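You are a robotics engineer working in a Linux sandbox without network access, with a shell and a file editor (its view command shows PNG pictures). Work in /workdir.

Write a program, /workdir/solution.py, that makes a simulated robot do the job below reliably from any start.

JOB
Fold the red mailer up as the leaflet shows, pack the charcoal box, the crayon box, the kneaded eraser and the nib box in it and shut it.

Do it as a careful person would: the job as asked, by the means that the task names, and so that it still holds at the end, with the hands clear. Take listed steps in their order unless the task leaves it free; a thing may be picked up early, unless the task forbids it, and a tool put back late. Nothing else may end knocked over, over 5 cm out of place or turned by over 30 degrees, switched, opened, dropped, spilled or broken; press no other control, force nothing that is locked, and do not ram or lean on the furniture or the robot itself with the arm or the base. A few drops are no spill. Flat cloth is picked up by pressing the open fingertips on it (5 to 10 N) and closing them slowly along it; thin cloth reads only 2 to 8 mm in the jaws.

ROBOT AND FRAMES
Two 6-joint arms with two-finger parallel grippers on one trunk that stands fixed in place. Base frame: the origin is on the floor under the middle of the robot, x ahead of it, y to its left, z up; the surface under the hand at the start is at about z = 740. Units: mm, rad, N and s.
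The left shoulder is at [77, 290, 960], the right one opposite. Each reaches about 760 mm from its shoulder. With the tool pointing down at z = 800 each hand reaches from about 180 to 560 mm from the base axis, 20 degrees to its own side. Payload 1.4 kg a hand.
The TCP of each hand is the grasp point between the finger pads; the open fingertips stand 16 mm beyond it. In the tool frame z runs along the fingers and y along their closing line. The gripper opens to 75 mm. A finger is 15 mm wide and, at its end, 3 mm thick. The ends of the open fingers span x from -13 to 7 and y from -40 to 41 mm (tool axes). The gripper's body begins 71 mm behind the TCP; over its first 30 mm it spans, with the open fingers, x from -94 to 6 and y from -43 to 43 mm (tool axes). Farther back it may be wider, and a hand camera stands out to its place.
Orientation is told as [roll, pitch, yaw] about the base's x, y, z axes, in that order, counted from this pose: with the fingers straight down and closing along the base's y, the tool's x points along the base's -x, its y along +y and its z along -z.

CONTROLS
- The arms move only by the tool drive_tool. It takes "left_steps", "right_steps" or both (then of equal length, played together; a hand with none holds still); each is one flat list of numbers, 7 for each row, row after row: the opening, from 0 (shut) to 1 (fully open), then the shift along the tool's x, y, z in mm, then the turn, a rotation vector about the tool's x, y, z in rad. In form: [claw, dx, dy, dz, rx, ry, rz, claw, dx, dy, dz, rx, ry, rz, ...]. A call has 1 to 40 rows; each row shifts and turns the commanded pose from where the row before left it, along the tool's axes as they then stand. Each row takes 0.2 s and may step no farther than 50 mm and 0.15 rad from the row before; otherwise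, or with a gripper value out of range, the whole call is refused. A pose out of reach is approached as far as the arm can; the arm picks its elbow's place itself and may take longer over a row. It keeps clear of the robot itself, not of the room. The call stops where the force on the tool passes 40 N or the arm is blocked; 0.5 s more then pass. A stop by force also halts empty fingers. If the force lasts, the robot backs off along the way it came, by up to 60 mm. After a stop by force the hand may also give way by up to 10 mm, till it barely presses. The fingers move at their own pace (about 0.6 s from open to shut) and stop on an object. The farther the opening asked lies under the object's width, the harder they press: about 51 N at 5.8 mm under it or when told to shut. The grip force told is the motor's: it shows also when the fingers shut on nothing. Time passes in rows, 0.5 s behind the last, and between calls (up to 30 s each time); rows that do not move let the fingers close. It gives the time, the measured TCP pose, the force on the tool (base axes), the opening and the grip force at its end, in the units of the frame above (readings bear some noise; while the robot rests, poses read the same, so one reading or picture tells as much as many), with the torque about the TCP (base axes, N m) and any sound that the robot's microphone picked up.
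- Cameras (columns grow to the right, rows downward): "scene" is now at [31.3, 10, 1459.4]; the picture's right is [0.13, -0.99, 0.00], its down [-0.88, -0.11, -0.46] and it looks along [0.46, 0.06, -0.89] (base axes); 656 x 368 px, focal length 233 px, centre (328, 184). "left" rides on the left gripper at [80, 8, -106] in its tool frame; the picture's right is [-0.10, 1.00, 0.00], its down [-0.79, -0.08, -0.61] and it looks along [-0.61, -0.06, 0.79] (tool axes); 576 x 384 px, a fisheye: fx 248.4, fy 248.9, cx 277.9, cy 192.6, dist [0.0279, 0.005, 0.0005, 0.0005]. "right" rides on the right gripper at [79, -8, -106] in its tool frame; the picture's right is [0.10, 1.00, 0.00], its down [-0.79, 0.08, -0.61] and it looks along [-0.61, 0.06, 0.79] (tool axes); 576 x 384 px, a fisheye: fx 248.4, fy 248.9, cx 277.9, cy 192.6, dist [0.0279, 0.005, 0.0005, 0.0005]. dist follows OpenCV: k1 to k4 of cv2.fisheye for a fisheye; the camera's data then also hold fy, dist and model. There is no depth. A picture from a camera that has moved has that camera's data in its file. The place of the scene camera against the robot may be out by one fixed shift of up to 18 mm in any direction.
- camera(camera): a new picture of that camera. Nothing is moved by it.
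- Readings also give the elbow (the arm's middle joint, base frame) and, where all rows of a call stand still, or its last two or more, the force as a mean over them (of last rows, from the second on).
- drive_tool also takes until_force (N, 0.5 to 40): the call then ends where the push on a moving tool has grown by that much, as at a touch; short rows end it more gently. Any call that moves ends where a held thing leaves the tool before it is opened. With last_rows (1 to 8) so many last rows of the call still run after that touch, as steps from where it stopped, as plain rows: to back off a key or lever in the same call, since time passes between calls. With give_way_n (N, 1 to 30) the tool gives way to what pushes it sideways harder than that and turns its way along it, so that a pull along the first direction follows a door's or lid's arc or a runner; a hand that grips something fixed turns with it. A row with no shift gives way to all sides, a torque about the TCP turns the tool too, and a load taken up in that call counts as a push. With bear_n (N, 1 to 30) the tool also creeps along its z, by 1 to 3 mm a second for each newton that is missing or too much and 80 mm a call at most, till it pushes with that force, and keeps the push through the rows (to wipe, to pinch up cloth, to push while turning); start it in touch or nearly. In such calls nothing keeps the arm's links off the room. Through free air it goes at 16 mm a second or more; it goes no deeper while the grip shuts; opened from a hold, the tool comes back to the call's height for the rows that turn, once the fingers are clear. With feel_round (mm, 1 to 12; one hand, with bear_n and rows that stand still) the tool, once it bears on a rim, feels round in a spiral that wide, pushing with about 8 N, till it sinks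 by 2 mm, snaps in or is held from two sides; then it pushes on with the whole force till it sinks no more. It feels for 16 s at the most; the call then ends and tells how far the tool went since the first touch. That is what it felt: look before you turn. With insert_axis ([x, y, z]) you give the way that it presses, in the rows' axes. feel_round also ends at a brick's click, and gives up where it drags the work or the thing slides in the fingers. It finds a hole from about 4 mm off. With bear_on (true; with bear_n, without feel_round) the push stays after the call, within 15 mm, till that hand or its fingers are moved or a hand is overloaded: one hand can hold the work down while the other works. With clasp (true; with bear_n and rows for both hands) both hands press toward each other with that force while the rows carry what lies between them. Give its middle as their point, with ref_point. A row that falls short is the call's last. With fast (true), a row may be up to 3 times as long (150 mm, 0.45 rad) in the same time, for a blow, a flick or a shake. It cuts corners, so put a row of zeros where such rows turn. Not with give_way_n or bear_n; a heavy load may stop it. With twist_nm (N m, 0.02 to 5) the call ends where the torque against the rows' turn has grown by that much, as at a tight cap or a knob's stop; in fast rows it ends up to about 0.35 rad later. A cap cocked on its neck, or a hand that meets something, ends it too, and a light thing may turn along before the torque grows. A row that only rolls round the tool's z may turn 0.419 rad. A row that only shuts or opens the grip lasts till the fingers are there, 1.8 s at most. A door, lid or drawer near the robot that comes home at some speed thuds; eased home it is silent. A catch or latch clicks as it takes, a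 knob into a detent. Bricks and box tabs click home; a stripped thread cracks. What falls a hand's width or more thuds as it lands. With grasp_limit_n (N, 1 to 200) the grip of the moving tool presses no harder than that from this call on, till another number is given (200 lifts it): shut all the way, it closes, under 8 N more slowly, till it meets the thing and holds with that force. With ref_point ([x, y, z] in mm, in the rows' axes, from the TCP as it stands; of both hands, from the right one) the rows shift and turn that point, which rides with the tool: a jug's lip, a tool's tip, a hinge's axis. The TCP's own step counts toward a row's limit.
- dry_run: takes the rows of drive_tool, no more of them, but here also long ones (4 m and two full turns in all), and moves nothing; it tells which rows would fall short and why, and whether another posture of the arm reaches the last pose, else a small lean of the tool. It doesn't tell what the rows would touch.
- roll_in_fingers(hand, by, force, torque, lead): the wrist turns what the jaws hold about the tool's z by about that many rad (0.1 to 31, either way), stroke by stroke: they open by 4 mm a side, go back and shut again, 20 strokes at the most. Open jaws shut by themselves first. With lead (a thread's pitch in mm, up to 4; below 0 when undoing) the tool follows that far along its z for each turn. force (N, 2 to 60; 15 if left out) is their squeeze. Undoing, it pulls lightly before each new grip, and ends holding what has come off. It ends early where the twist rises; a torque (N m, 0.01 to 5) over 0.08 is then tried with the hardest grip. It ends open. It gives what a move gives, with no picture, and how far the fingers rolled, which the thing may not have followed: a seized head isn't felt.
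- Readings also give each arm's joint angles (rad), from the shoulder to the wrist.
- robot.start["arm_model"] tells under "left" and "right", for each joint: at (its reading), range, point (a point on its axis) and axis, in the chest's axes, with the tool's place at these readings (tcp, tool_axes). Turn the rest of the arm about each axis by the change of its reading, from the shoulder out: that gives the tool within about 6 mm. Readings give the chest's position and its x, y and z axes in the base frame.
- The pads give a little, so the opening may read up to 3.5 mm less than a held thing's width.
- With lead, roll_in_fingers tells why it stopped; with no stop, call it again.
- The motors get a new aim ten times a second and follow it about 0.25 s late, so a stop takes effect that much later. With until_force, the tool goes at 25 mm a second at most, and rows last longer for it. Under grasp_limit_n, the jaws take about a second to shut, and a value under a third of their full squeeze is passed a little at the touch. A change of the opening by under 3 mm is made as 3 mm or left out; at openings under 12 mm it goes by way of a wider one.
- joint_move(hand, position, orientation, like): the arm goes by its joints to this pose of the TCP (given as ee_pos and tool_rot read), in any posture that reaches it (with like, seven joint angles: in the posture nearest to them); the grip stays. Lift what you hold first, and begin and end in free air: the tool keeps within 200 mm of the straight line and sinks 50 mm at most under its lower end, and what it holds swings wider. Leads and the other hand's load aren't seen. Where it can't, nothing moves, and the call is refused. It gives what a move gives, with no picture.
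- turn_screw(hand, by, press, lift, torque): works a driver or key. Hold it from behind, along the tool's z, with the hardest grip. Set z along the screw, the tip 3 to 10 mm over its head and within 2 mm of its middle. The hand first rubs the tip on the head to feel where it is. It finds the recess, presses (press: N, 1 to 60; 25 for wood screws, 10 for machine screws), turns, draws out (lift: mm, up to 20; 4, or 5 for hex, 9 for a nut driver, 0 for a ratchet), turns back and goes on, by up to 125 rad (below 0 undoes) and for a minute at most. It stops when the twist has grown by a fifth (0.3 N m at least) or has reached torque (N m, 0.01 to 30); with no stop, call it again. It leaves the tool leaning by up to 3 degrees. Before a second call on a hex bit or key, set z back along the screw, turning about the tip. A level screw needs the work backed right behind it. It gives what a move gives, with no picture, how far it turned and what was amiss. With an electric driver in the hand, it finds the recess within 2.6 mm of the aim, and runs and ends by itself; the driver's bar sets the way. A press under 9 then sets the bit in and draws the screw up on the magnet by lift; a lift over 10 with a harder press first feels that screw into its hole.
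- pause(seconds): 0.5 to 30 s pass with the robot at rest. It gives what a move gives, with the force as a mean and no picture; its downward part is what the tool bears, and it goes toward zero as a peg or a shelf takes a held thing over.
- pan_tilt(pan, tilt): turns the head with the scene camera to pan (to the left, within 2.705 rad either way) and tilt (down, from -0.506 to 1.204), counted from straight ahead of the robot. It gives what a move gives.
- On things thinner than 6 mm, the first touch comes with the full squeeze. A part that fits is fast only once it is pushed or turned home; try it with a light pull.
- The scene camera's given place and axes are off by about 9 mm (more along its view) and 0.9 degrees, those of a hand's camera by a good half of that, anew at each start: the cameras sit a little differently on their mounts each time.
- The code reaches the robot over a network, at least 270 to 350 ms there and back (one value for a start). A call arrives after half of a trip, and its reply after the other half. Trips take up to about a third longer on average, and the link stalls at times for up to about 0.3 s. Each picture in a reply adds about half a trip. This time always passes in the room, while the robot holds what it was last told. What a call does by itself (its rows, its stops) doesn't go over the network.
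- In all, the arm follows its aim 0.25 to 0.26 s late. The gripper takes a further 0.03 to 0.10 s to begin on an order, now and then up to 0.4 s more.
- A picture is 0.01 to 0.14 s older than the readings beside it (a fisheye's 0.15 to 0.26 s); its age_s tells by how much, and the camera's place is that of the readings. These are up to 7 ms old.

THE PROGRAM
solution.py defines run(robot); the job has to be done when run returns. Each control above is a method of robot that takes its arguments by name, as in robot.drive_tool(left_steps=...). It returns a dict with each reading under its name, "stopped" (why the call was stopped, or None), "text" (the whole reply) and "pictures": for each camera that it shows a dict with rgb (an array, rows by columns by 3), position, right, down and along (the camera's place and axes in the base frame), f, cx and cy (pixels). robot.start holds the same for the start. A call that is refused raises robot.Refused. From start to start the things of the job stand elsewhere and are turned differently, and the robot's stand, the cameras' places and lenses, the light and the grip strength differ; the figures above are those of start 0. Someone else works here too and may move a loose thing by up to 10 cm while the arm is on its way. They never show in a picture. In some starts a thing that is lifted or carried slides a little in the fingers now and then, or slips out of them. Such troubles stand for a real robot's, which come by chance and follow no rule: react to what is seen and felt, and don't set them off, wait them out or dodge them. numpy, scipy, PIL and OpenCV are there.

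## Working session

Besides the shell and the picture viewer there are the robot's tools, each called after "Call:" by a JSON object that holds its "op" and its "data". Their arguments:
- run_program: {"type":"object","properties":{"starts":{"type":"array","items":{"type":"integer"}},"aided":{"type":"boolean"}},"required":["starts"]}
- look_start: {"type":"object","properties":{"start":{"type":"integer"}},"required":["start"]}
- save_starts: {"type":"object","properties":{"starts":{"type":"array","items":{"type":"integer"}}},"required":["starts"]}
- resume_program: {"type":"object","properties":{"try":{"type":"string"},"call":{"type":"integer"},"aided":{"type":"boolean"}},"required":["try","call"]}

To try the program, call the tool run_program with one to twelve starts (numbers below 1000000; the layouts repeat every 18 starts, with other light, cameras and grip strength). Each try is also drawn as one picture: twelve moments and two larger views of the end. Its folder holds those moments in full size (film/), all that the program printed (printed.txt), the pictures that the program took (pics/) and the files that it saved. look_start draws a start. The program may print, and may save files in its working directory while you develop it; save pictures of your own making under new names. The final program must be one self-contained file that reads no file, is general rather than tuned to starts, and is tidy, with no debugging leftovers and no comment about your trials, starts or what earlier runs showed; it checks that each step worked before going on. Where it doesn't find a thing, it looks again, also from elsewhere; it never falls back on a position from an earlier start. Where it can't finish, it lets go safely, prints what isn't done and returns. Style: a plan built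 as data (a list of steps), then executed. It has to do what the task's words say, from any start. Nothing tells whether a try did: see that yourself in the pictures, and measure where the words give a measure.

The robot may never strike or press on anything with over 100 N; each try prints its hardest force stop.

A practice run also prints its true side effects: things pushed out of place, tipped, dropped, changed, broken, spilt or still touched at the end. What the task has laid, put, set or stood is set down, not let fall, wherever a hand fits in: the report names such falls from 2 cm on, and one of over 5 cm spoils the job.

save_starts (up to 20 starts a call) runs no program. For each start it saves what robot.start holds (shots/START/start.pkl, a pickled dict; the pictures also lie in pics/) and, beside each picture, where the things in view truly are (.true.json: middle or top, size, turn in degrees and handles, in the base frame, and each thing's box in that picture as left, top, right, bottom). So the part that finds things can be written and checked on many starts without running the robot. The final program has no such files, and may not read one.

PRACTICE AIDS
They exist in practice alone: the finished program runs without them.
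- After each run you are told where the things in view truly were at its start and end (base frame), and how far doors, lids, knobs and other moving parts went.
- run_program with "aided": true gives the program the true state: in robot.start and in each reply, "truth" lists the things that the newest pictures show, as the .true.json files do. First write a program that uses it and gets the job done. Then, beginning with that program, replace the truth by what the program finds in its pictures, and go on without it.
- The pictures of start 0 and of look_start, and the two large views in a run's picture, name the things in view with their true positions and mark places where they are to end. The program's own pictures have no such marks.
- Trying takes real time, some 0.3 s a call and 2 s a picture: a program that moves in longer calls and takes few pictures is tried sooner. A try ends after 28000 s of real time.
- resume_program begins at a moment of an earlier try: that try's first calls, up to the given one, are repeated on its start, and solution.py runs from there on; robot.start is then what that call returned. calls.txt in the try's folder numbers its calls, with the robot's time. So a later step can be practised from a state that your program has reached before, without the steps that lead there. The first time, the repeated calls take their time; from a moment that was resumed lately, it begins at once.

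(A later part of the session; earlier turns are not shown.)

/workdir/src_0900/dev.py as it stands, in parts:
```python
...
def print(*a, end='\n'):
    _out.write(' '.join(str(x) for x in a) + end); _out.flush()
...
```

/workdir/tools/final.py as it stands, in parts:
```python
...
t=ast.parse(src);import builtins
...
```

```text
truly, parts that move: red mailer left inner wall turns from 90 (shut) to 0 (open) degrees: 0 at the start, 0 to 111.7 on the way, 84.5 at the end; red mailer left wall top turns from 90 (shut) to 0 (open) degrees: -0 at the start, -0.1 to 95 on the way, 94.9 at the end; red mailer left back ear turns from 90 (shut) to 0 (open) degrees: 0 at the start, -38.5 to 140.1 on the way, 89.4 at the end; red mailer left outer wall turns from 90 (shut) to 0 (open) degrees: -0 at the start, -1.1 to 90.5 on the way, 89.5 at the end; red mailer left lid wing turns from 90 (shut) to 0 (open) degrees: 0 at the start, 0 to 161.4 on the way, 93.3 at the end; red mailer left front ear turns from 90 (shut) to 0 (open) degrees: -0 at the start, -0 to 143.5 on the way, 89.4 at the end; red mailer back wall turns from 90 (shut) to 0 (open) degrees: -0 at the start, -0 to 149.2 on the way, 91.2 at the end; red mailer lid turns from 90 (shut) to 0 (open) degrees: -0 at the start, -61.3 to 91.4 on the way, 91.3 at the end
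The mailer is folded, packed and shut.

start 115: the program ran to its end; ended at 1190 s after 422 calls; force stops 0; side effects: none; picture: runs/120_start115/film.png
truly, at the start (base frame, mm): red mailer middle [399.0, -32.0, 741.0], turned 93.0 degrees; charcoal box middle [335.0, 263.0, 748.0], turned 101.0 degrees; red mailer inside top [395.0, -32.0, 743.0], turned 93.0 degrees; crayon box middle [424.0, -293.0, 748.0], turned 94.0 degrees; kneaded eraser middle [520.0, 243.0, 748.0], turned -178.0 degrees; nib box middle [326.0, -426.0, 748.0], turned -31.0 degrees; red mailer left back ear middle [328.0, -152.0, 741.0], turned to 0.0 degrees (shut 90.0, open 0.0); red mailer left inner wall middle [408.0, -215.0, 741.0], turned to -0.0 degrees (shut 90.0, open 0.0); red mailer left wall top middle [406.0, -187.0, 741.0], turned to -0.0 degrees (shut 90.0, open 0.0); red mailer left outer wall middle [405.0, -157.0, 741.0], turned to -0.0 degrees (shut 90.0, open 0.0); red mailer left lid wing middle [249.0, -145.0, 741.0], turned to 0.0 degrees (shut 90.0, open 0.0); red mailer right lid wing middle [240.0, 67.0, 741.0], turned to 0.0 degrees (shut 90.0, open 0.0); red mailer right back ear middle [318.0, 82.0, 741.0], turned to 0.0 degrees (shut 90.0, open 0.0); red mailer left front ear middle [481.0, -145.0, 741.0], turned to -0.0 degrees (shut 90.0, open 0.0); red mailer lid middle [245.0, -39.0, 741.0], turned to -0.0 degrees (shut 90.0, open 0.0); red mailer back wall middle [321.0, -35.0, 741.0], turned to -0.0 degrees (shut 90.0, open 0.0)
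truly, at the end (base frame, mm): red mailer right wall top middle [404.0, -101.0, 794.0], turned to 94.7 degrees (shut 90.0, open 0.0); red mailer left wall top middle [415.0, 89.0, 794.0], turned to 94.7 degrees (shut 90.0, open 0.0); red mailer right outer wall middle [404.0, -104.0, 768.0], turned to 89.5 degrees (shut 90.0, open 0.0); red mailer right inner wall middle [404.0, -97.0, 768.0], turned to 84.5 degrees (shut 90.0, open 0.0); red mailer right lid wing middle [405.0, -93.0, 773.0], turned to 88.8 degrees (shut 90.0, open 0.0); red mailer left outer wall middle [416.0, 92.0, 768.0], turned to 89.5 degrees (shut 90.0, open 0.0); red mailer left inner wall middle [415.0, 85.0, 768.0], turned to 84.5 degrees (shut 90.0, open 0.0); red mailer left lid wing middle [415.0, 80.0, 773.0], turned to 93.4 degrees (shut 90.0, open 0.0); red mailer lid middle [410.0, -6.0, 792.0], turned to 91.3 degrees (shut 90.0, open 0.0); red mailer front wall middle [358.0, -3.0, 768.0], turned to 89.3 degrees (shut 90.0, open 0.0); red mailer tuck flap middle [361.0, -3.0, 767.0], turned to 88.2 degrees (shut 90.0, open 0.0); red mailer back wall middle [461.0, -9.0, 768.0], turned to 91.2 degrees (shut 90.0, open 0.0); straight arm middle [489.0, -671.0, 747.0], turned -84.0 degrees
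truly, parts that move: red mailer left back ear turns from 90 (shut) to 0 (open) degrees: 0 at the start, -27.9 to 142.6 on the way, 89.4 at the end; red mailer left inner wall turns from 90 (shut) to 0 (open) degrees: -0 at the start, -0 to 110.7 on the way, 84.5 at the end; red mailer left wall top turns from 90 (shut) to 0 (open) degrees: -0 at the start, -0.1 to 95.2 on the way, 94.7 at the end; red mailer left outer wall turns from 90 (shut) to 0 (open) degrees: -0 at the start, -0 to 90.5 on the way, 89.5 at the end; red mailer left lid wing turns from 90 (shut) to 0 (open) degrees: 0 at the start, 0 to 161.3 on the way, 93.4 at the end; red mailer right lid wing turns from 90 (shut) to 0 (open) degrees: 0 at the start, 0 to 153.1 on the way, 88.8 at the end; red mailer right back ear turns from 90 (shut) to 0 (open) degrees: 0 at the start, -27.9 to 141.3 on the way, 89.4 at the end; red mailer left front ear turns from 90 (shut) to 0 (open) degrees: -0 at the start, -0 to 142.3 on the way, 89.4 at the end
The mailer is folded, packed and shut.

start 116: the program ran to its end; ended at 1294 s after 466 calls; force stops 0; side effects: none; picture: runs/120_start116/film.png
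truly, at the start (base frame, mm): red mailer middle [409.0, 67.0, 741.0], turned 111.0 degrees; charcoal box middle [368.0, 353.0, 748.0], turned 37.0 degrees; red mailer inside top [405.0, 65.0, 743.0], turned 111.0 degrees; crayon box middle [407.0, -269.0, 748.0], turned 60.0 degrees; kneaded eraser middle [481.0, 293.0, 748.0], turned 76.0 degrees; nib box middle [485.0, -312.0, 748.0], turned -100.0 degrees; red mailer left lid wing middle [302.0, -88.0, 741.0], turned to 0.0 degrees (shut 90.0, open 0.0); red mailer right outer wall middle [364.0, 183.0, 741.0], turned to -0.0 degrees (shut 90.0, open 0.0); red mailer right wall top middle [353.0, 211.0, 741.0], turned to 0.0 degrees (shut 90.0, open 0.0); red mailer right inner wall middle [343.0, 238.0, 741.0], turned to 0.0 degrees (shut 90.0, open 0.0); red mailer right back ear middle [295.0, 149.0, 741.0], turned to 0.0 degrees (shut 90.0, open 0.0); red mailer left back ear middle [379.0, -70.0, 741.0], turned to 0.0 degrees (shut 90.0, open 0.0); red mailer right front ear middle [438.0, 204.0, 741.0], turned to -0.0 degrees (shut 90.0, open 0.0); red mailer lid middle [264.0, 11.0, 741.0], turned to -0.0 degrees (shut 90.0, open 0.0); red mailer right lid wing middle [226.0, 110.0, 741.0], turned to 0.0 degrees (shut 90.0, open 0.0); red mailer left outer wall middle [453.0, -50.0, 741.0], turned to -0.0 degrees (shut 90.0, open 0.0)
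truly, at the end (base frame, mm): red mailer right wall top middle [405.0, -93.0, 794.0], turned to 94.2 degrees (shut 90.0, open 0.0); red mailer left wall top middle [420.0, 97.0, 794.0], turned to 94.9 degrees (shut 90.0, open 0.0); red mailer right outer wall middle [405.0, -96.0, 768.0], turned to 89.5 degrees (shut 90.0, open 0.0); red mailer right inner wall middle [405.0, -89.0, 768.0], turned to 85.0 degrees (shut 90.0, open 0.0); red mailer right lid wing middle [406.0, -85.0, 773.0], turned to 88.8 degrees (shut 90.0, open 0.0); red mailer left outer wall middle [420.0, 100.0, 768.0], turned to 89.5 degrees (shut 90.0, open 0.0); red mailer left inner wall middle [420.0, 93.0, 768.0], turned to 84.3 degrees (shut 90.0, open 0.0); red mailer left lid wing middle [420.0, 87.0, 773.0], turned to 93.8 degrees (shut 90.0, open 0.0); red mailer lid middle [413.0, 2.0, 792.0], turned to 91.3 degrees (shut 90.0, open 0.0); red mailer front wall middle [361.0, 6.0, 768.0], turned to 89.3 degrees (shut 90.0, open 0.0); red mailer tuck flap middle [364.0, 6.0, 767.0], turned to 88.3 degrees (shut 90.0, open 0.0); red mailer back wall middle [463.0, -2.0, 768.0], turned to 91.2 degrees (shut 90.0, open 0.0); straight arm middle [489.0, -671.0, 747.0], turned -84.0 degrees
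truly, parts that move: red mailer left lid wing turns from 90 (shut) to 0 (open) degrees: 0 at the start, 0 to 162.1 on the way, 93.8 at the end; red mailer right outer wall turns from 90 (shut) to 0 (open) degrees: -0 at the start, -0.1 to 90.5 on the way, 89.5 at the end; red mailer right wall top turns from 90 (shut) to 0 (open) degrees: 0 at the start, 0 to 94.3 on the way, 94.2 at the end; red mailer right inner wall turns from 90 (shut) to 0 (open) degrees: 0 at the start, 0 to 110.9 on the way, 85 at the end; red mailer right back ear turns from 90 (shut) to 0 (open) degrees: 0 at the start, -67 to 142.9 on the way, 89.4 at the end; red mailer left back ear turns from 90 (shut) to 0 (open) degrees: 0 at the start, -67 to 142.3 on the way, 89.4 at the end; red mailer right front ear turns from 90 (shut) to 0 (open) degrees: -0 at the start, -0 to 147.2 on the way, 89.4 at the end; red mailer lid turns from 90 (shut) to 0 (open) degrees: -0 at the start, -63.8 to 91.5 on the way, 91.3 at the end
The mailer is folded, packed and shut.

start 117: the program ran to its end; ended at 1222 s after 439 calls; force stops 3, the hardest at 40 N; side effects: none; picture: runs/120_start117/film.png
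truly, at the start (base frame, mm): red mailer middle [460.0, 33.0, 741.0], turned -61.0 degrees; charcoal box middle [580.0, 281.0, 748.0], turned 8.0 degrees; red mailer inside top [463.0, 35.0, 743.0], turned -61.0 degrees; crayon box middle [564.0, -234.0, 748.0], turned 174.0 degrees; kneaded eraser middle [702.0, 268.0, 748.0], turned -73.0 degrees; nib box middle [554.0, -408.0, 748.0], turned -144.0 degrees; red mailer left front ear middle [336.0, 98.0, 741.0], turned to -0.0 degrees (shut 90.0, open 0.0); red mailer left outer wall middle [399.0, 142.0, 741.0], turned to -0.0 degrees (shut 90.0, open 0.0); red mailer left wall top middle [385.0, 168.0, 741.0], turned to -0.0 degrees (shut 90.0, open 0.0); red mailer left inner wall middle [371.0, 194.0, 741.0], turned to -0.0 degrees (shut 90.0, open 0.0); red mailer front wall middle [392.0, -5.0, 741.0], turned to 0.0 degrees (shut 90.0, open 0.0); red mailer left back ear middle [470.0, 173.0, 741.0], turned to 0.0 degrees (shut 90.0, open 0.0); bent leg middle [459.0, -683.0, 751.0], turned -95.0 degrees; red mailer back wall middle [528.0, 71.0, 741.0], turned to -0.0 degrees (shut 90.0, open 0.0); red mailer left lid wing middle [544.0, 201.0, 741.0], turned to 0.0 degrees (shut 90.0, open 0.0); red mailer right front ear middle [450.0, -107.0, 741.0], turned to -0.0 degrees (shut 90.0, open 0.0)
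truly, at the end (base frame, mm): red mailer right wall top middle [415.0, -93.0, 794.0], turned to 94.7 degrees (shut 90.0, open 0.0); red mailer left wall top middle [433.0, 97.0, 794.0], turned to 94.8 degrees (shut 90.0, open 0.0); red mailer right outer wall middle [415.0, -96.0, 768.0], turned to 89.5 degrees (shut 90.0, open 0.0); red mailer right inner wall middle [415.0, -89.0, 768.0], turned to 84.5 degrees (shut 90.0, open 0.0); red mailer right lid wing middle [416.0, -85.0, 773.0], turned to 89.3 degrees (shut 90.0, open 0.0); red mailer left outer wall middle [433.0, 100.0, 768.0], turned to 89.5 degrees (shut 90.0, open 0.0); red mailer left inner wall middle [433.0, 93.0, 768.0], turned to 84.4 degrees (shut 90.0, open 0.0); red mailer left lid wing middle [433.0, 87.0, 773.0], turned to 94.0 degrees (shut 90.0, open 0.0); red mailer lid middle [424.0, 2.0, 792.0], turned to 91.2 degrees (shut 90.0, open 0.0); red mailer front wall middle [372.0, 7.0, 768.0], turned to 89.2 degrees (shut 90.0, open 0.0); red mailer tuck flap middle [375.0, 7.0, 767.0], turned to 88.3 degrees (shut 90.0, open 0.0); red mailer back wall middle [475.0, -3.0, 768.0], turned to 91.3 degrees (shut 90.0, open 0.0); bent leg middle [459.0, -683.0, 751.0], turned -95.0 degrees; straight arm middle [589.0, -621.0, 747.0], turned -84.0 degrees
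truly, parts that move: red mailer left front ear turns from 90 (shut) to 0 (open) degrees: -0 at the start, -0 to 144 on the way, 89.4 at the end; red mailer left outer wall turns from 90 (shut) to 0 (open) degrees: -0 at the start, -0 to 90.5 on the way, 89.5 at the end; red mailer left wall top turns from 90 (shut) to 0 (open) degrees: -0 at the start, -0.1 to 95 on the way, 94.8 at the end; red mailer left inner wall turns from 90 (shut) to 0 (open) degrees: -0 at the start, -0.1 to 111.2 on the way, 84.4 at the end; red mailer front wall turns from 90 (shut) to 0 (open) degrees: 0 at the start, -0.5 to 95.7 on the way, 89.2 at the end; red mailer left back ear turns from 90 (shut) to 0 (open) degrees: 0 at the start, -27.1 to 142.2 on the way, 89.4 at the end; red mailer back wall turns from 90 (shut) to 0 (open) degrees: -0 at the start, -0 to 145.9 on the way, 91.3 at the end; red mailer left lid wing turns from 90 (shut) to 0 (open) degrees: 0 at the start, 0 to 162.4 on the way, 94 at the end
The mailer is folded, packed and shut.

start 118: the program ran to its end; ended at 1246 s after 431 calls; force stops 1, the hardest at 40 N; side effects: none; picture: runs/120_start118/film.png
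truly, at the start (base frame, mm): red mailer middle [431.0, 23.0, 741.0], turned -73.0 degrees; charcoal box middle [423.0, 330.0, 748.0], turned -115.0 degrees; red mailer inside top [435.0, 24.0, 743.0], turned -73.0 degrees; crayon box middle [578.0, -330.0, 748.0], turned 61.0 degrees; kneaded eraser middle [739.0, 170.0, 748.0], turned -16.0 degrees; nib box middle [496.0, -296.0, 748.0], turned 31.0 degrees; red mailer left front ear middle [323.0, 112.0, 741.0], turned to -0.0 degrees (shut 90.0, open 0.0); red mailer left wall top middle [385.0, 170.0, 741.0], turned to -0.0 degrees (shut 90.0, open 0.0); red mailer left inner wall middle [377.0, 198.0, 741.0], turned to 0.0 degrees (shut 90.0, open 0.0); red mailer left outer wall middle [394.0, 142.0, 741.0], turned to -0.0 degrees (shut 90.0, open 0.0); red mailer front wall middle [357.0, -1.0, 741.0], turned to 0.0 degrees (shut 90.0, open 0.0); red mailer left back ear middle [470.0, 157.0, 741.0], turned to 0.0 degrees (shut 90.0, open 0.0); red mailer back wall middle [506.0, 46.0, 741.0], turned to -0.0 degrees (shut 90.0, open 0.0); red mailer left lid wing middle [548.0, 170.0, 741.0], turned to 0.0 degrees (shut 90.0, open 0.0); bent leg middle [409.0, -733.0, 751.0], turned -95.0 degrees; red mailer right front ear middle [393.0, -112.0, 741.0], turned to -0.0 degrees (shut 90.0, open 0.0)
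truly, at the end (base frame, mm): red mailer right wall top middle [405.0, -105.0, 794.0], turned to 93.1 degrees (shut 90.0, open 0.0); red mailer right outer wall middle [405.0, -108.0, 768.0], turned to 89.5 degrees (shut 90.0, open 0.0); red mailer left wall top middle [418.0, 85.0, 794.0], turned to 94.9 degrees (shut 90.0, open 0.0); red mailer right inner wall middle [405.0, -101.0, 768.0], turned to 86.1 degrees (shut 90.0, open 0.0); red mailer right lid wing middle [406.0, -96.0, 773.0], turned to 90.3 degrees (shut 90.0, open 0.0); red mailer left outer wall middle [418.0, 89.0, 768.0], turned to 89.5 degrees (shut 90.0, open 0.0); red mailer left inner wall middle [418.0, 82.0, 768.0], turned to 84.3 degrees (shut 90.0, open 0.0); red mailer left lid wing middle [418.0, 76.0, 773.0], turned to 94.0 degrees (shut 90.0, open 0.0); red mailer lid middle [412.0, -10.0, 792.0], turned to 91.3 degrees (shut 90.0, open 0.0); red mailer front wall middle [360.0, -6.0, 768.0], turned to 89.3 degrees (shut 90.0, open 0.0); red mailer tuck flap middle [363.0, -6.0, 767.0], turned to 88.2 degrees (shut 90.0, open 0.0); red mailer back wall middle [462.0, -13.0, 768.0], turned to 91.2 degrees (shut 90.0, open 0.0); straight arm middle [539.0, -671.0, 747.0], turned -84.0 degrees
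truly, parts that move: red mailer left front ear turns from 90 (shut) to 0 (open) degrees: -0 at the start, -0 to 143.2 on the way, 89.4 at the end; red mailer left wall top turns from 90 (shut) to 0 (open) degrees: -0 at the start, -0.1 to 95 on the way, 94.9 at the end; red mailer left inner wall turns from 90 (shut) to 0 (open) degrees: 0 at the start, -0.1 to 110.8 on the way, 84.3 at the end; red mailer left outer wall turns from 90 (shut) to 0 (open) degrees: -0 at the start, -0 to 90.5 on the way, 89.5 at the end; red mailer front wall turns from 90 (shut) to 0 (open) degrees: 0 at the start, -0.1 to 95.3 on the way, 89.3 at the end; red mailer left back ear turns from 90 (shut) to 0 (open) degrees: 0 at the start, -27.9 to 139.5 on the way, 89.4 at the end; red mailer back wall turns from 90 (shut) to 0 (open) degrees: -0 at the start, -0 to 146.6 on the way, 91.2 at the end; red mailer left lid wing turns from 90 (shut) to 0 (open) degrees: 0 at the start, 0 to 162.7 on the way, 94 at the end
The mailer is folded, packed and shut.

start 119: the program ran to its end; ended at 1365 s after 485 calls; force stops 0; side effects: none; picture: runs/120_start119/film.png
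truly, at the start (base frame, mm): red mailer middle [428.0, -80.0, 741.0], turned -77.0 degrees; charcoal box middle [513.0, 135.0, 748.0], turned 9.0 degrees; red mailer inside top [432.0, -79.0, 743.0], turned -77.0 degrees; crayon box middle [339.0, -297.0, 748.0], turned 67.0 degrees; kneaded eraser middle [397.0, 182.0, 748.0], turned 20.0 degrees; nib box middle [619.0, -235.0, 748.0], turned -18.0 degrees; red mailer left front ear middle [327.0, 17.0, 741.0], turned to -0.0 degrees (shut 90.0, open 0.0); red mailer left wall top middle [394.0, 71.0, 741.0], turned to -0.0 degrees (shut 90.0, open 0.0); red mailer left inner wall middle [387.0, 99.0, 741.0], turned to 0.0 degrees (shut 90.0, open 0.0); red mailer left outer wall middle [400.0, 42.0, 741.0], turned to -0.0 degrees (shut 90.0, open 0.0); red mailer front wall middle [352.0, -97.0, 741.0], turned to 0.0 degrees (shut 90.0, open 0.0); red mailer right front ear middle [379.0, -211.0, 741.0], turned to -0.0 degrees (shut 90.0, open 0.0); red mailer left back ear middle [477.0, 51.0, 741.0], turned to 0.0 degrees (shut 90.0, open 0.0); red mailer right outer wall middle [456.0, -202.0, 741.0], turned to -0.0 degrees (shut 90.0, open 0.0); red mailer right wall top middle [462.0, -231.0, 741.0], turned to -0.0 degrees (shut 90.0, open 0.0); red mailer right inner wall middle [469.0, -259.0, 741.0], turned to 0.0 degrees (shut 90.0, open 0.0)
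truly, at the end (base frame, mm): red mailer right wall top middle [412.0, -102.0, 794.0], turned to 94.7 degrees (shut 90.0, open 0.0); red mailer right outer wall middle [411.0, -105.0, 768.0], turned to 89.5 degrees (shut 90.0, open 0.0); red mailer left wall top middle [426.0, 88.0, 794.0], turned to 94.8 degrees (shut 90.0, open 0.0); red mailer right inner wall middle [412.0, -98.0, 768.0], turned to 84.5 degrees (shut 90.0, open 0.0); red mailer right lid wing middle [413.0, -94.0, 773.0], turned to 88.8 degrees (shut 90.0, open 0.0); red mailer left outer wall middle [426.0, 91.0, 768.0], turned to 89.5 degrees (shut 90.0, open 0.0); red mailer left inner wall middle [426.0, 84.0, 768.0], turned to 84.4 degrees (shut 90.0, open 0.0); red mailer left lid wing middle [426.0, 79.0, 773.0], turned to 93.0 degrees (shut 90.0, open 0.0); red mailer lid middle [419.0, -7.0, 792.0], turned to 91.3 degrees (shut 90.0, open 0.0); red mailer front wall middle [367.0, -3.0, 768.0], turned to 89.2 degrees (shut 90.0, open 0.0); red mailer tuck flap middle [370.0, -3.0, 767.0], turned to 88.3 degrees (shut 90.0, open 0.0); red mailer back wall middle [470.0, -11.0, 768.0], turned to 91.3 degrees (shut 90.0, open 0.0); straight arm middle [489.0, -671.0, 747.0], turned -84.0 degrees
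truly, parts that move: red mailer left front ear turns from 90 (shut) to 0 (open) degrees: -0 at the start, -0 to 141.8 on the way, 89.4 at the end; red mailer left wall top turns from 90 (shut) to 0 (open) degrees: -0 at the start, -0.1 to 97.8 on the way, 94.8 at the end; red mailer left inner wall turns from 90 (shut) to 0 (open) degrees: 0 at the start, -0.1 to 111 on the way, 84.4 at the end; red mailer left outer wall turns from 90 (shut) to 0 (open) degrees: -0 at the start, -0 to 90.5 on the way, 89.5 at the end; red mailer front wall turns from 90 (shut) to 0 (open) degrees: 0 at the start, -0.4 to 95 on the way, 89.2 at the end; red mailer right front ear turns from 90 (shut) to 0 (open) degrees: -0 at the start, -0 to 143.3 on the way, 89.4 at the end; red mailer left back ear turns from 90 (shut) to 0 (open) degrees: 0 at the start, -44.3 to 140.6 on the way, 89.4 at the end; red mailer right outer wall turns from 90 (shut) to 0 (open) degrees: -0 at the start, -0 to 90.5 on the way, 89.5 at the end
make room: the nib box is not seen where it was
The mailer is folded, packed and shut.

start 120: the program ran to its end; ended at 1249 s after 457 calls; force stops 0; side effects: none; picture: runs/120_start120/film.png
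truly, at the start (base frame, mm): red mailer middle [432.0, -74.0, 741.0], turned -63.0 degrees; charcoal box middle [323.0, 251.0, 748.0], turned -128.0 degrees; red mailer inside top [436.0, -72.0, 743.0], turned -63.0 degrees; crayon box middle [408.0, -296.0, 748.0], turned 111.0 degrees; kneaded eraser middle [439.0, 132.0, 748.0], turned 175.0 degrees; nib box middle [327.0, -313.0, 748.0], turned 117.0 degrees; red mailer front wall middle [363.0, -110.0, 741.0], turned to 0.0 degrees (shut 90.0, open 0.0); red mailer right front ear middle [418.0, -213.0, 741.0], turned to -0.0 degrees (shut 90.0, open 0.0); red mailer right outer wall middle [490.0, -185.0, 741.0], turned to -0.0 degrees (shut 90.0, open 0.0); red mailer right wall top middle [503.0, -211.0, 741.0], turned to -0.0 degrees (shut 90.0, open 0.0); red mailer left inner wall middle [348.0, 89.0, 741.0], turned to 0.0 degrees (shut 90.0, open 0.0); red mailer left wall top middle [361.0, 64.0, 741.0], turned to -0.0 degrees (shut 90.0, open 0.0); red mailer left front ear middle [310.0, -5.0, 741.0], turned to -0.0 degrees (shut 90.0, open 0.0); red mailer right inner wall middle [517.0, -237.0, 741.0], turned to 0.0 degrees (shut 90.0, open 0.0); red mailer left outer wall middle [375.0, 37.0, 741.0], turned to -0.0 degrees (shut 90.0, open 0.0); red mailer right back ear middle [554.0, -143.0, 741.0], turned to 0.0 degrees (shut 90.0, open 0.0)
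truly, at the end (base frame, mm): red mailer right wall top middle [406.0, -106.0, 795.0], turned to 90.2 degrees (shut 90.0, open 0.0); red mailer right outer wall middle [406.0, -110.0, 768.0], turned to 89.5 degrees (shut 90.0, open 0.0); red mailer left wall top middle [421.0, 83.0, 794.0], turned to 94.9 degrees (shut 90.0, open 0.0); red mailer right inner wall middle [406.0, -103.0, 769.0], turned to 89.1 degrees (shut 90.0, open 0.0); red mailer right lid wing middle [407.0, -97.0, 773.0], turned to 92.2 degrees (shut 90.0, open 0.0); red mailer left outer wall middle [421.0, 87.0, 768.0], turned to 89.5 degrees (shut 90.0, open 0.0); red mailer left inner wall middle [421.0, 80.0, 768.0], turned to 84.3 degrees (shut 90.0, open 0.0); red mailer left lid wing middle [421.0, 74.0, 773.0], turned to 93.6 degrees (shut 90.0, open 0.0); red mailer lid middle [414.0, -12.0, 792.0], turned to 91.3 degrees (shut 90.0, open 0.0); red mailer front wall middle [362.0, -7.0, 768.0], turned to 89.3 degrees (shut 90.0, open 0.0); red mailer tuck flap middle [365.0, -8.0, 767.0], turned to 88.2 degrees (shut 90.0, open 0.0); red mailer back wall middle [464.0, -16.0, 768.0], turned to 91.2 degrees (shut 90.0, open 0.0); straight arm middle [489.0, -671.0, 747.0], turned -84.0 degrees
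truly, parts that move: red mailer front wall turns from 90 (shut) to 0 (open) degrees: 0 at the start, -1.2 to 95 on the way, 89.3 at the end; red mailer right front ear turns from 90 (shut) to 0 (open) degrees: -0 at the start, -0 to 143.2 on the way, 89.4 at the end; red mailer right outer wall turns from 90 (shut) to 0 (open) degrees: -0 at the start, -0 to 90.5 on the way, 89.5 at the end; red mailer right wall top turns from 90 (shut) to 0 (open) degrees: -0 at the start, -0 to 90.3 on the way, 90.2 at the end; red mailer left inner wall turns from 90 (shut) to 0 (open) degrees: 0 at the start, -0.1 to 110.8 on the way, 84.3 at the end; red mailer left wall top turns from 90 (shut) to 0 (open) degrees: -0 at the start, -0.1 to 95 on the way, 94.9 at the end; red mailer left front ear turns from 90 (shut) to 0 (open) degrees: -0 at the start, -0 to 142.1 on the way, 89.4 at the end; red mailer right inner wall turns from 90 (shut) to 0 (open) degrees: 0 at the start, 0 to 111 on the way, 89.1 at the end
The mailer is folded, packed and shut.
```

```bash
cd /workdir && cat tools/ends.py && python tools/ends.py 120 && python -c "
from PIL import Image;print(Image.open('pics/t.png').size)"; for s in 110 117 118; do echo == $s; grep -n -i "stop" runs/120_start$s/calls.txt | cut -c1-260; done
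```

```text
import sys;sys.path.insert(0,'/workdir/tools')
from common import *
ims=[]
for d in sorted(glob.glob('/workdir/runs/%s_*'%sys.argv[1])):
    fs=sorted(glob.glob(d+'/pics/*_scene.png'),key=lambda f:int(os.path.basename(f).split('_')[0]))
    for f in fs[-2:]:
        im=cv2.resize(cv2.imread(f)[140:220,275:395],(576,384),interpolation=cv2.INTER_CUBIC)
        im=(255*(im/255.)**.7).astype(np.uint8);cv2.putText(im,d[-7:],(4,34),0,1.2,(0,255,255),3);ims.append(im)
mont(ims,6,sc=0.42)
(1452, 645)
== 110
== 117
== 118
```

View /workdir/pics/t.png

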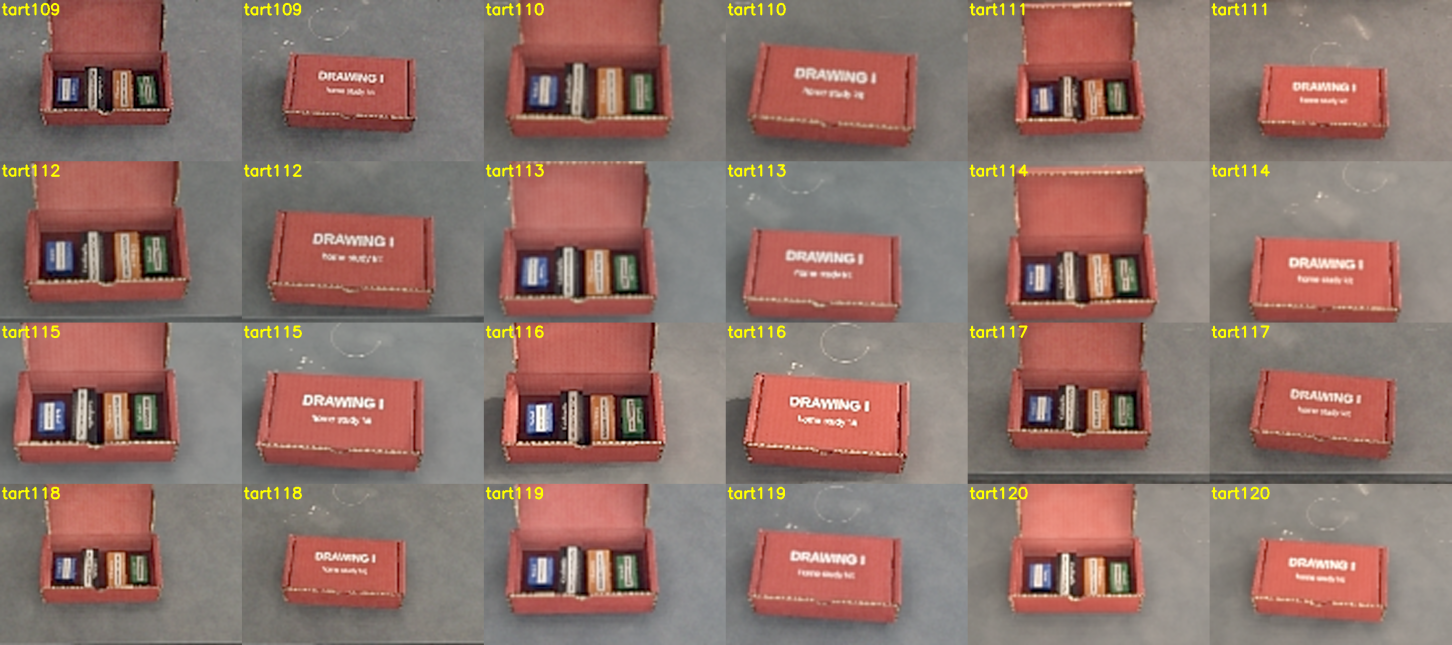

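```bash
cd /workdir && ls runs/120_start117; head -5 runs/120_start117/calls.txt | cut -c1-200; cut -d' ' -f2- runs/120_start117/calls.txt | sed 's/[0-9.]\+//g' | sort | uniq -c | sort -rn | head; cat runs/120_start1{10,17,18}/printed.txt | cut -c1-200; cmp solution.py data/final_120.py && echo same
```

```text
calls.txt
film
film.png
pics
printed.txt
solution.py
1 4.2 s drive_tool
2 5.6 s pan_tilt
3 6.0 s camera
4 12.2 s drive_tool
5 12.5 s camera
    282  s drive_tool
    121  s camera
     33  s joint_move
      2  s pause
      1  s pan_tilt
slide the mailer round: a move was cut short: stopped in row 15 (left hand): the force on the tool passed its limit at 40 N (the readings are from after the stop); the commanded pose is now the measur
The mailer is folded, packed and shut.
The mailer is folded, packed and shut.
The mailer is folded, packed and shut.
same
```

```bash
cd /workdir && sed -n 1,60p solution.py; grep -n -i -E "#|truth|open\(|pickle|job\.note|job\.tell|traceback|start [0-9]|trial|debug" solution.py | head -60
```

```text
"""Folds the red mailer up, packs the four things in it and shuts it.

PLAN, near the end, lists the steps. Each is tried till the cameras show that it is done.
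Lengths are in mm and forces in N; creases and leans are in degrees, other angles in rad.
The box's own axes start in the middle of its floor: x to its right, y to its back wall, z up.
"""
import copy
import re
from collections import Counter, namedtuple
from contextlib import suppress
from functools import cache, partial
from itertools import product

import numpy as np
import cv2
from scipy.ndimage import gaussian_filter1d
from scipy.spatial import ConvexHull
from scipy.spatial.transform import Rotation as Rot


# ---- Poses and the arms' kinematics ----

HANDS = ('left', 'right')
SIDE = {'left': 1.0, 'right': -1.0}
DOWN = np.diag([-1.0, 1.0, -1.0])
EX, EY, EZ = np.eye(3)
UPPER, FORE, FORE_BEND, WRIST, PALM, CRANK = 264.0, 252.2, 0.2402, 74.0, 166.3, 44.0
Q_LOW = np.array([-2.58, -1.53, 0.04, -1.53, 0.04, -2.05])
Q_HIGH = np.array([3.01, 2.05, 3.05, 1.53, 3.10, 2.05])


def unit(v):
    v = np.asarray(v, float)
    return v / np.linalg.norm(v)


def turn(v):
    return cv2.Rodrigues(np.asarray(v, float))[0]


def rotvec(R):
    return Rot.from_matrix(R).as_rotvec()


def pose(R=None, p=(0, 0, 0)):
    T = np.eye(4)
    if R is not None:
        T[:3, :3] = R
    T[:3, 3] = p
    return T


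def inv(T):
    return pose(T[:3, :3].T, -T[:3, :3].T @ T[:3, 3])


def apply(T, points):
    return np.asarray(points, float) @ T[:3, :3].T + T[:3, 3]


21:# ---- Poses and the arms' kinematics ----
118:# ---- Lenses ----
138:# ---- The mailer ----
236:# ---- The arms' flaws and shapes ----
314:# ---- Pictures ----
428:# ---- Seeing the mailer ----
604:# ---- Seeing the things to pack ----
675:# ---- Moving the arms ----
850:# ---- Ways to hold flaps ----
948:# ---- The state of the job ----
1090:# ---- Steps: survey and calibration ----
1246:# ---- Steps: the flat blank and its long walls ----
1441:# ---- Steps: ears and side walls ----
1652:# ---- Steps: the lid ----
1776:def push_open(job, s):
1797:# ---- Steps: the things to pack ----
2085:        push_open(job, 1)
2096:# ---- The plan ----
```

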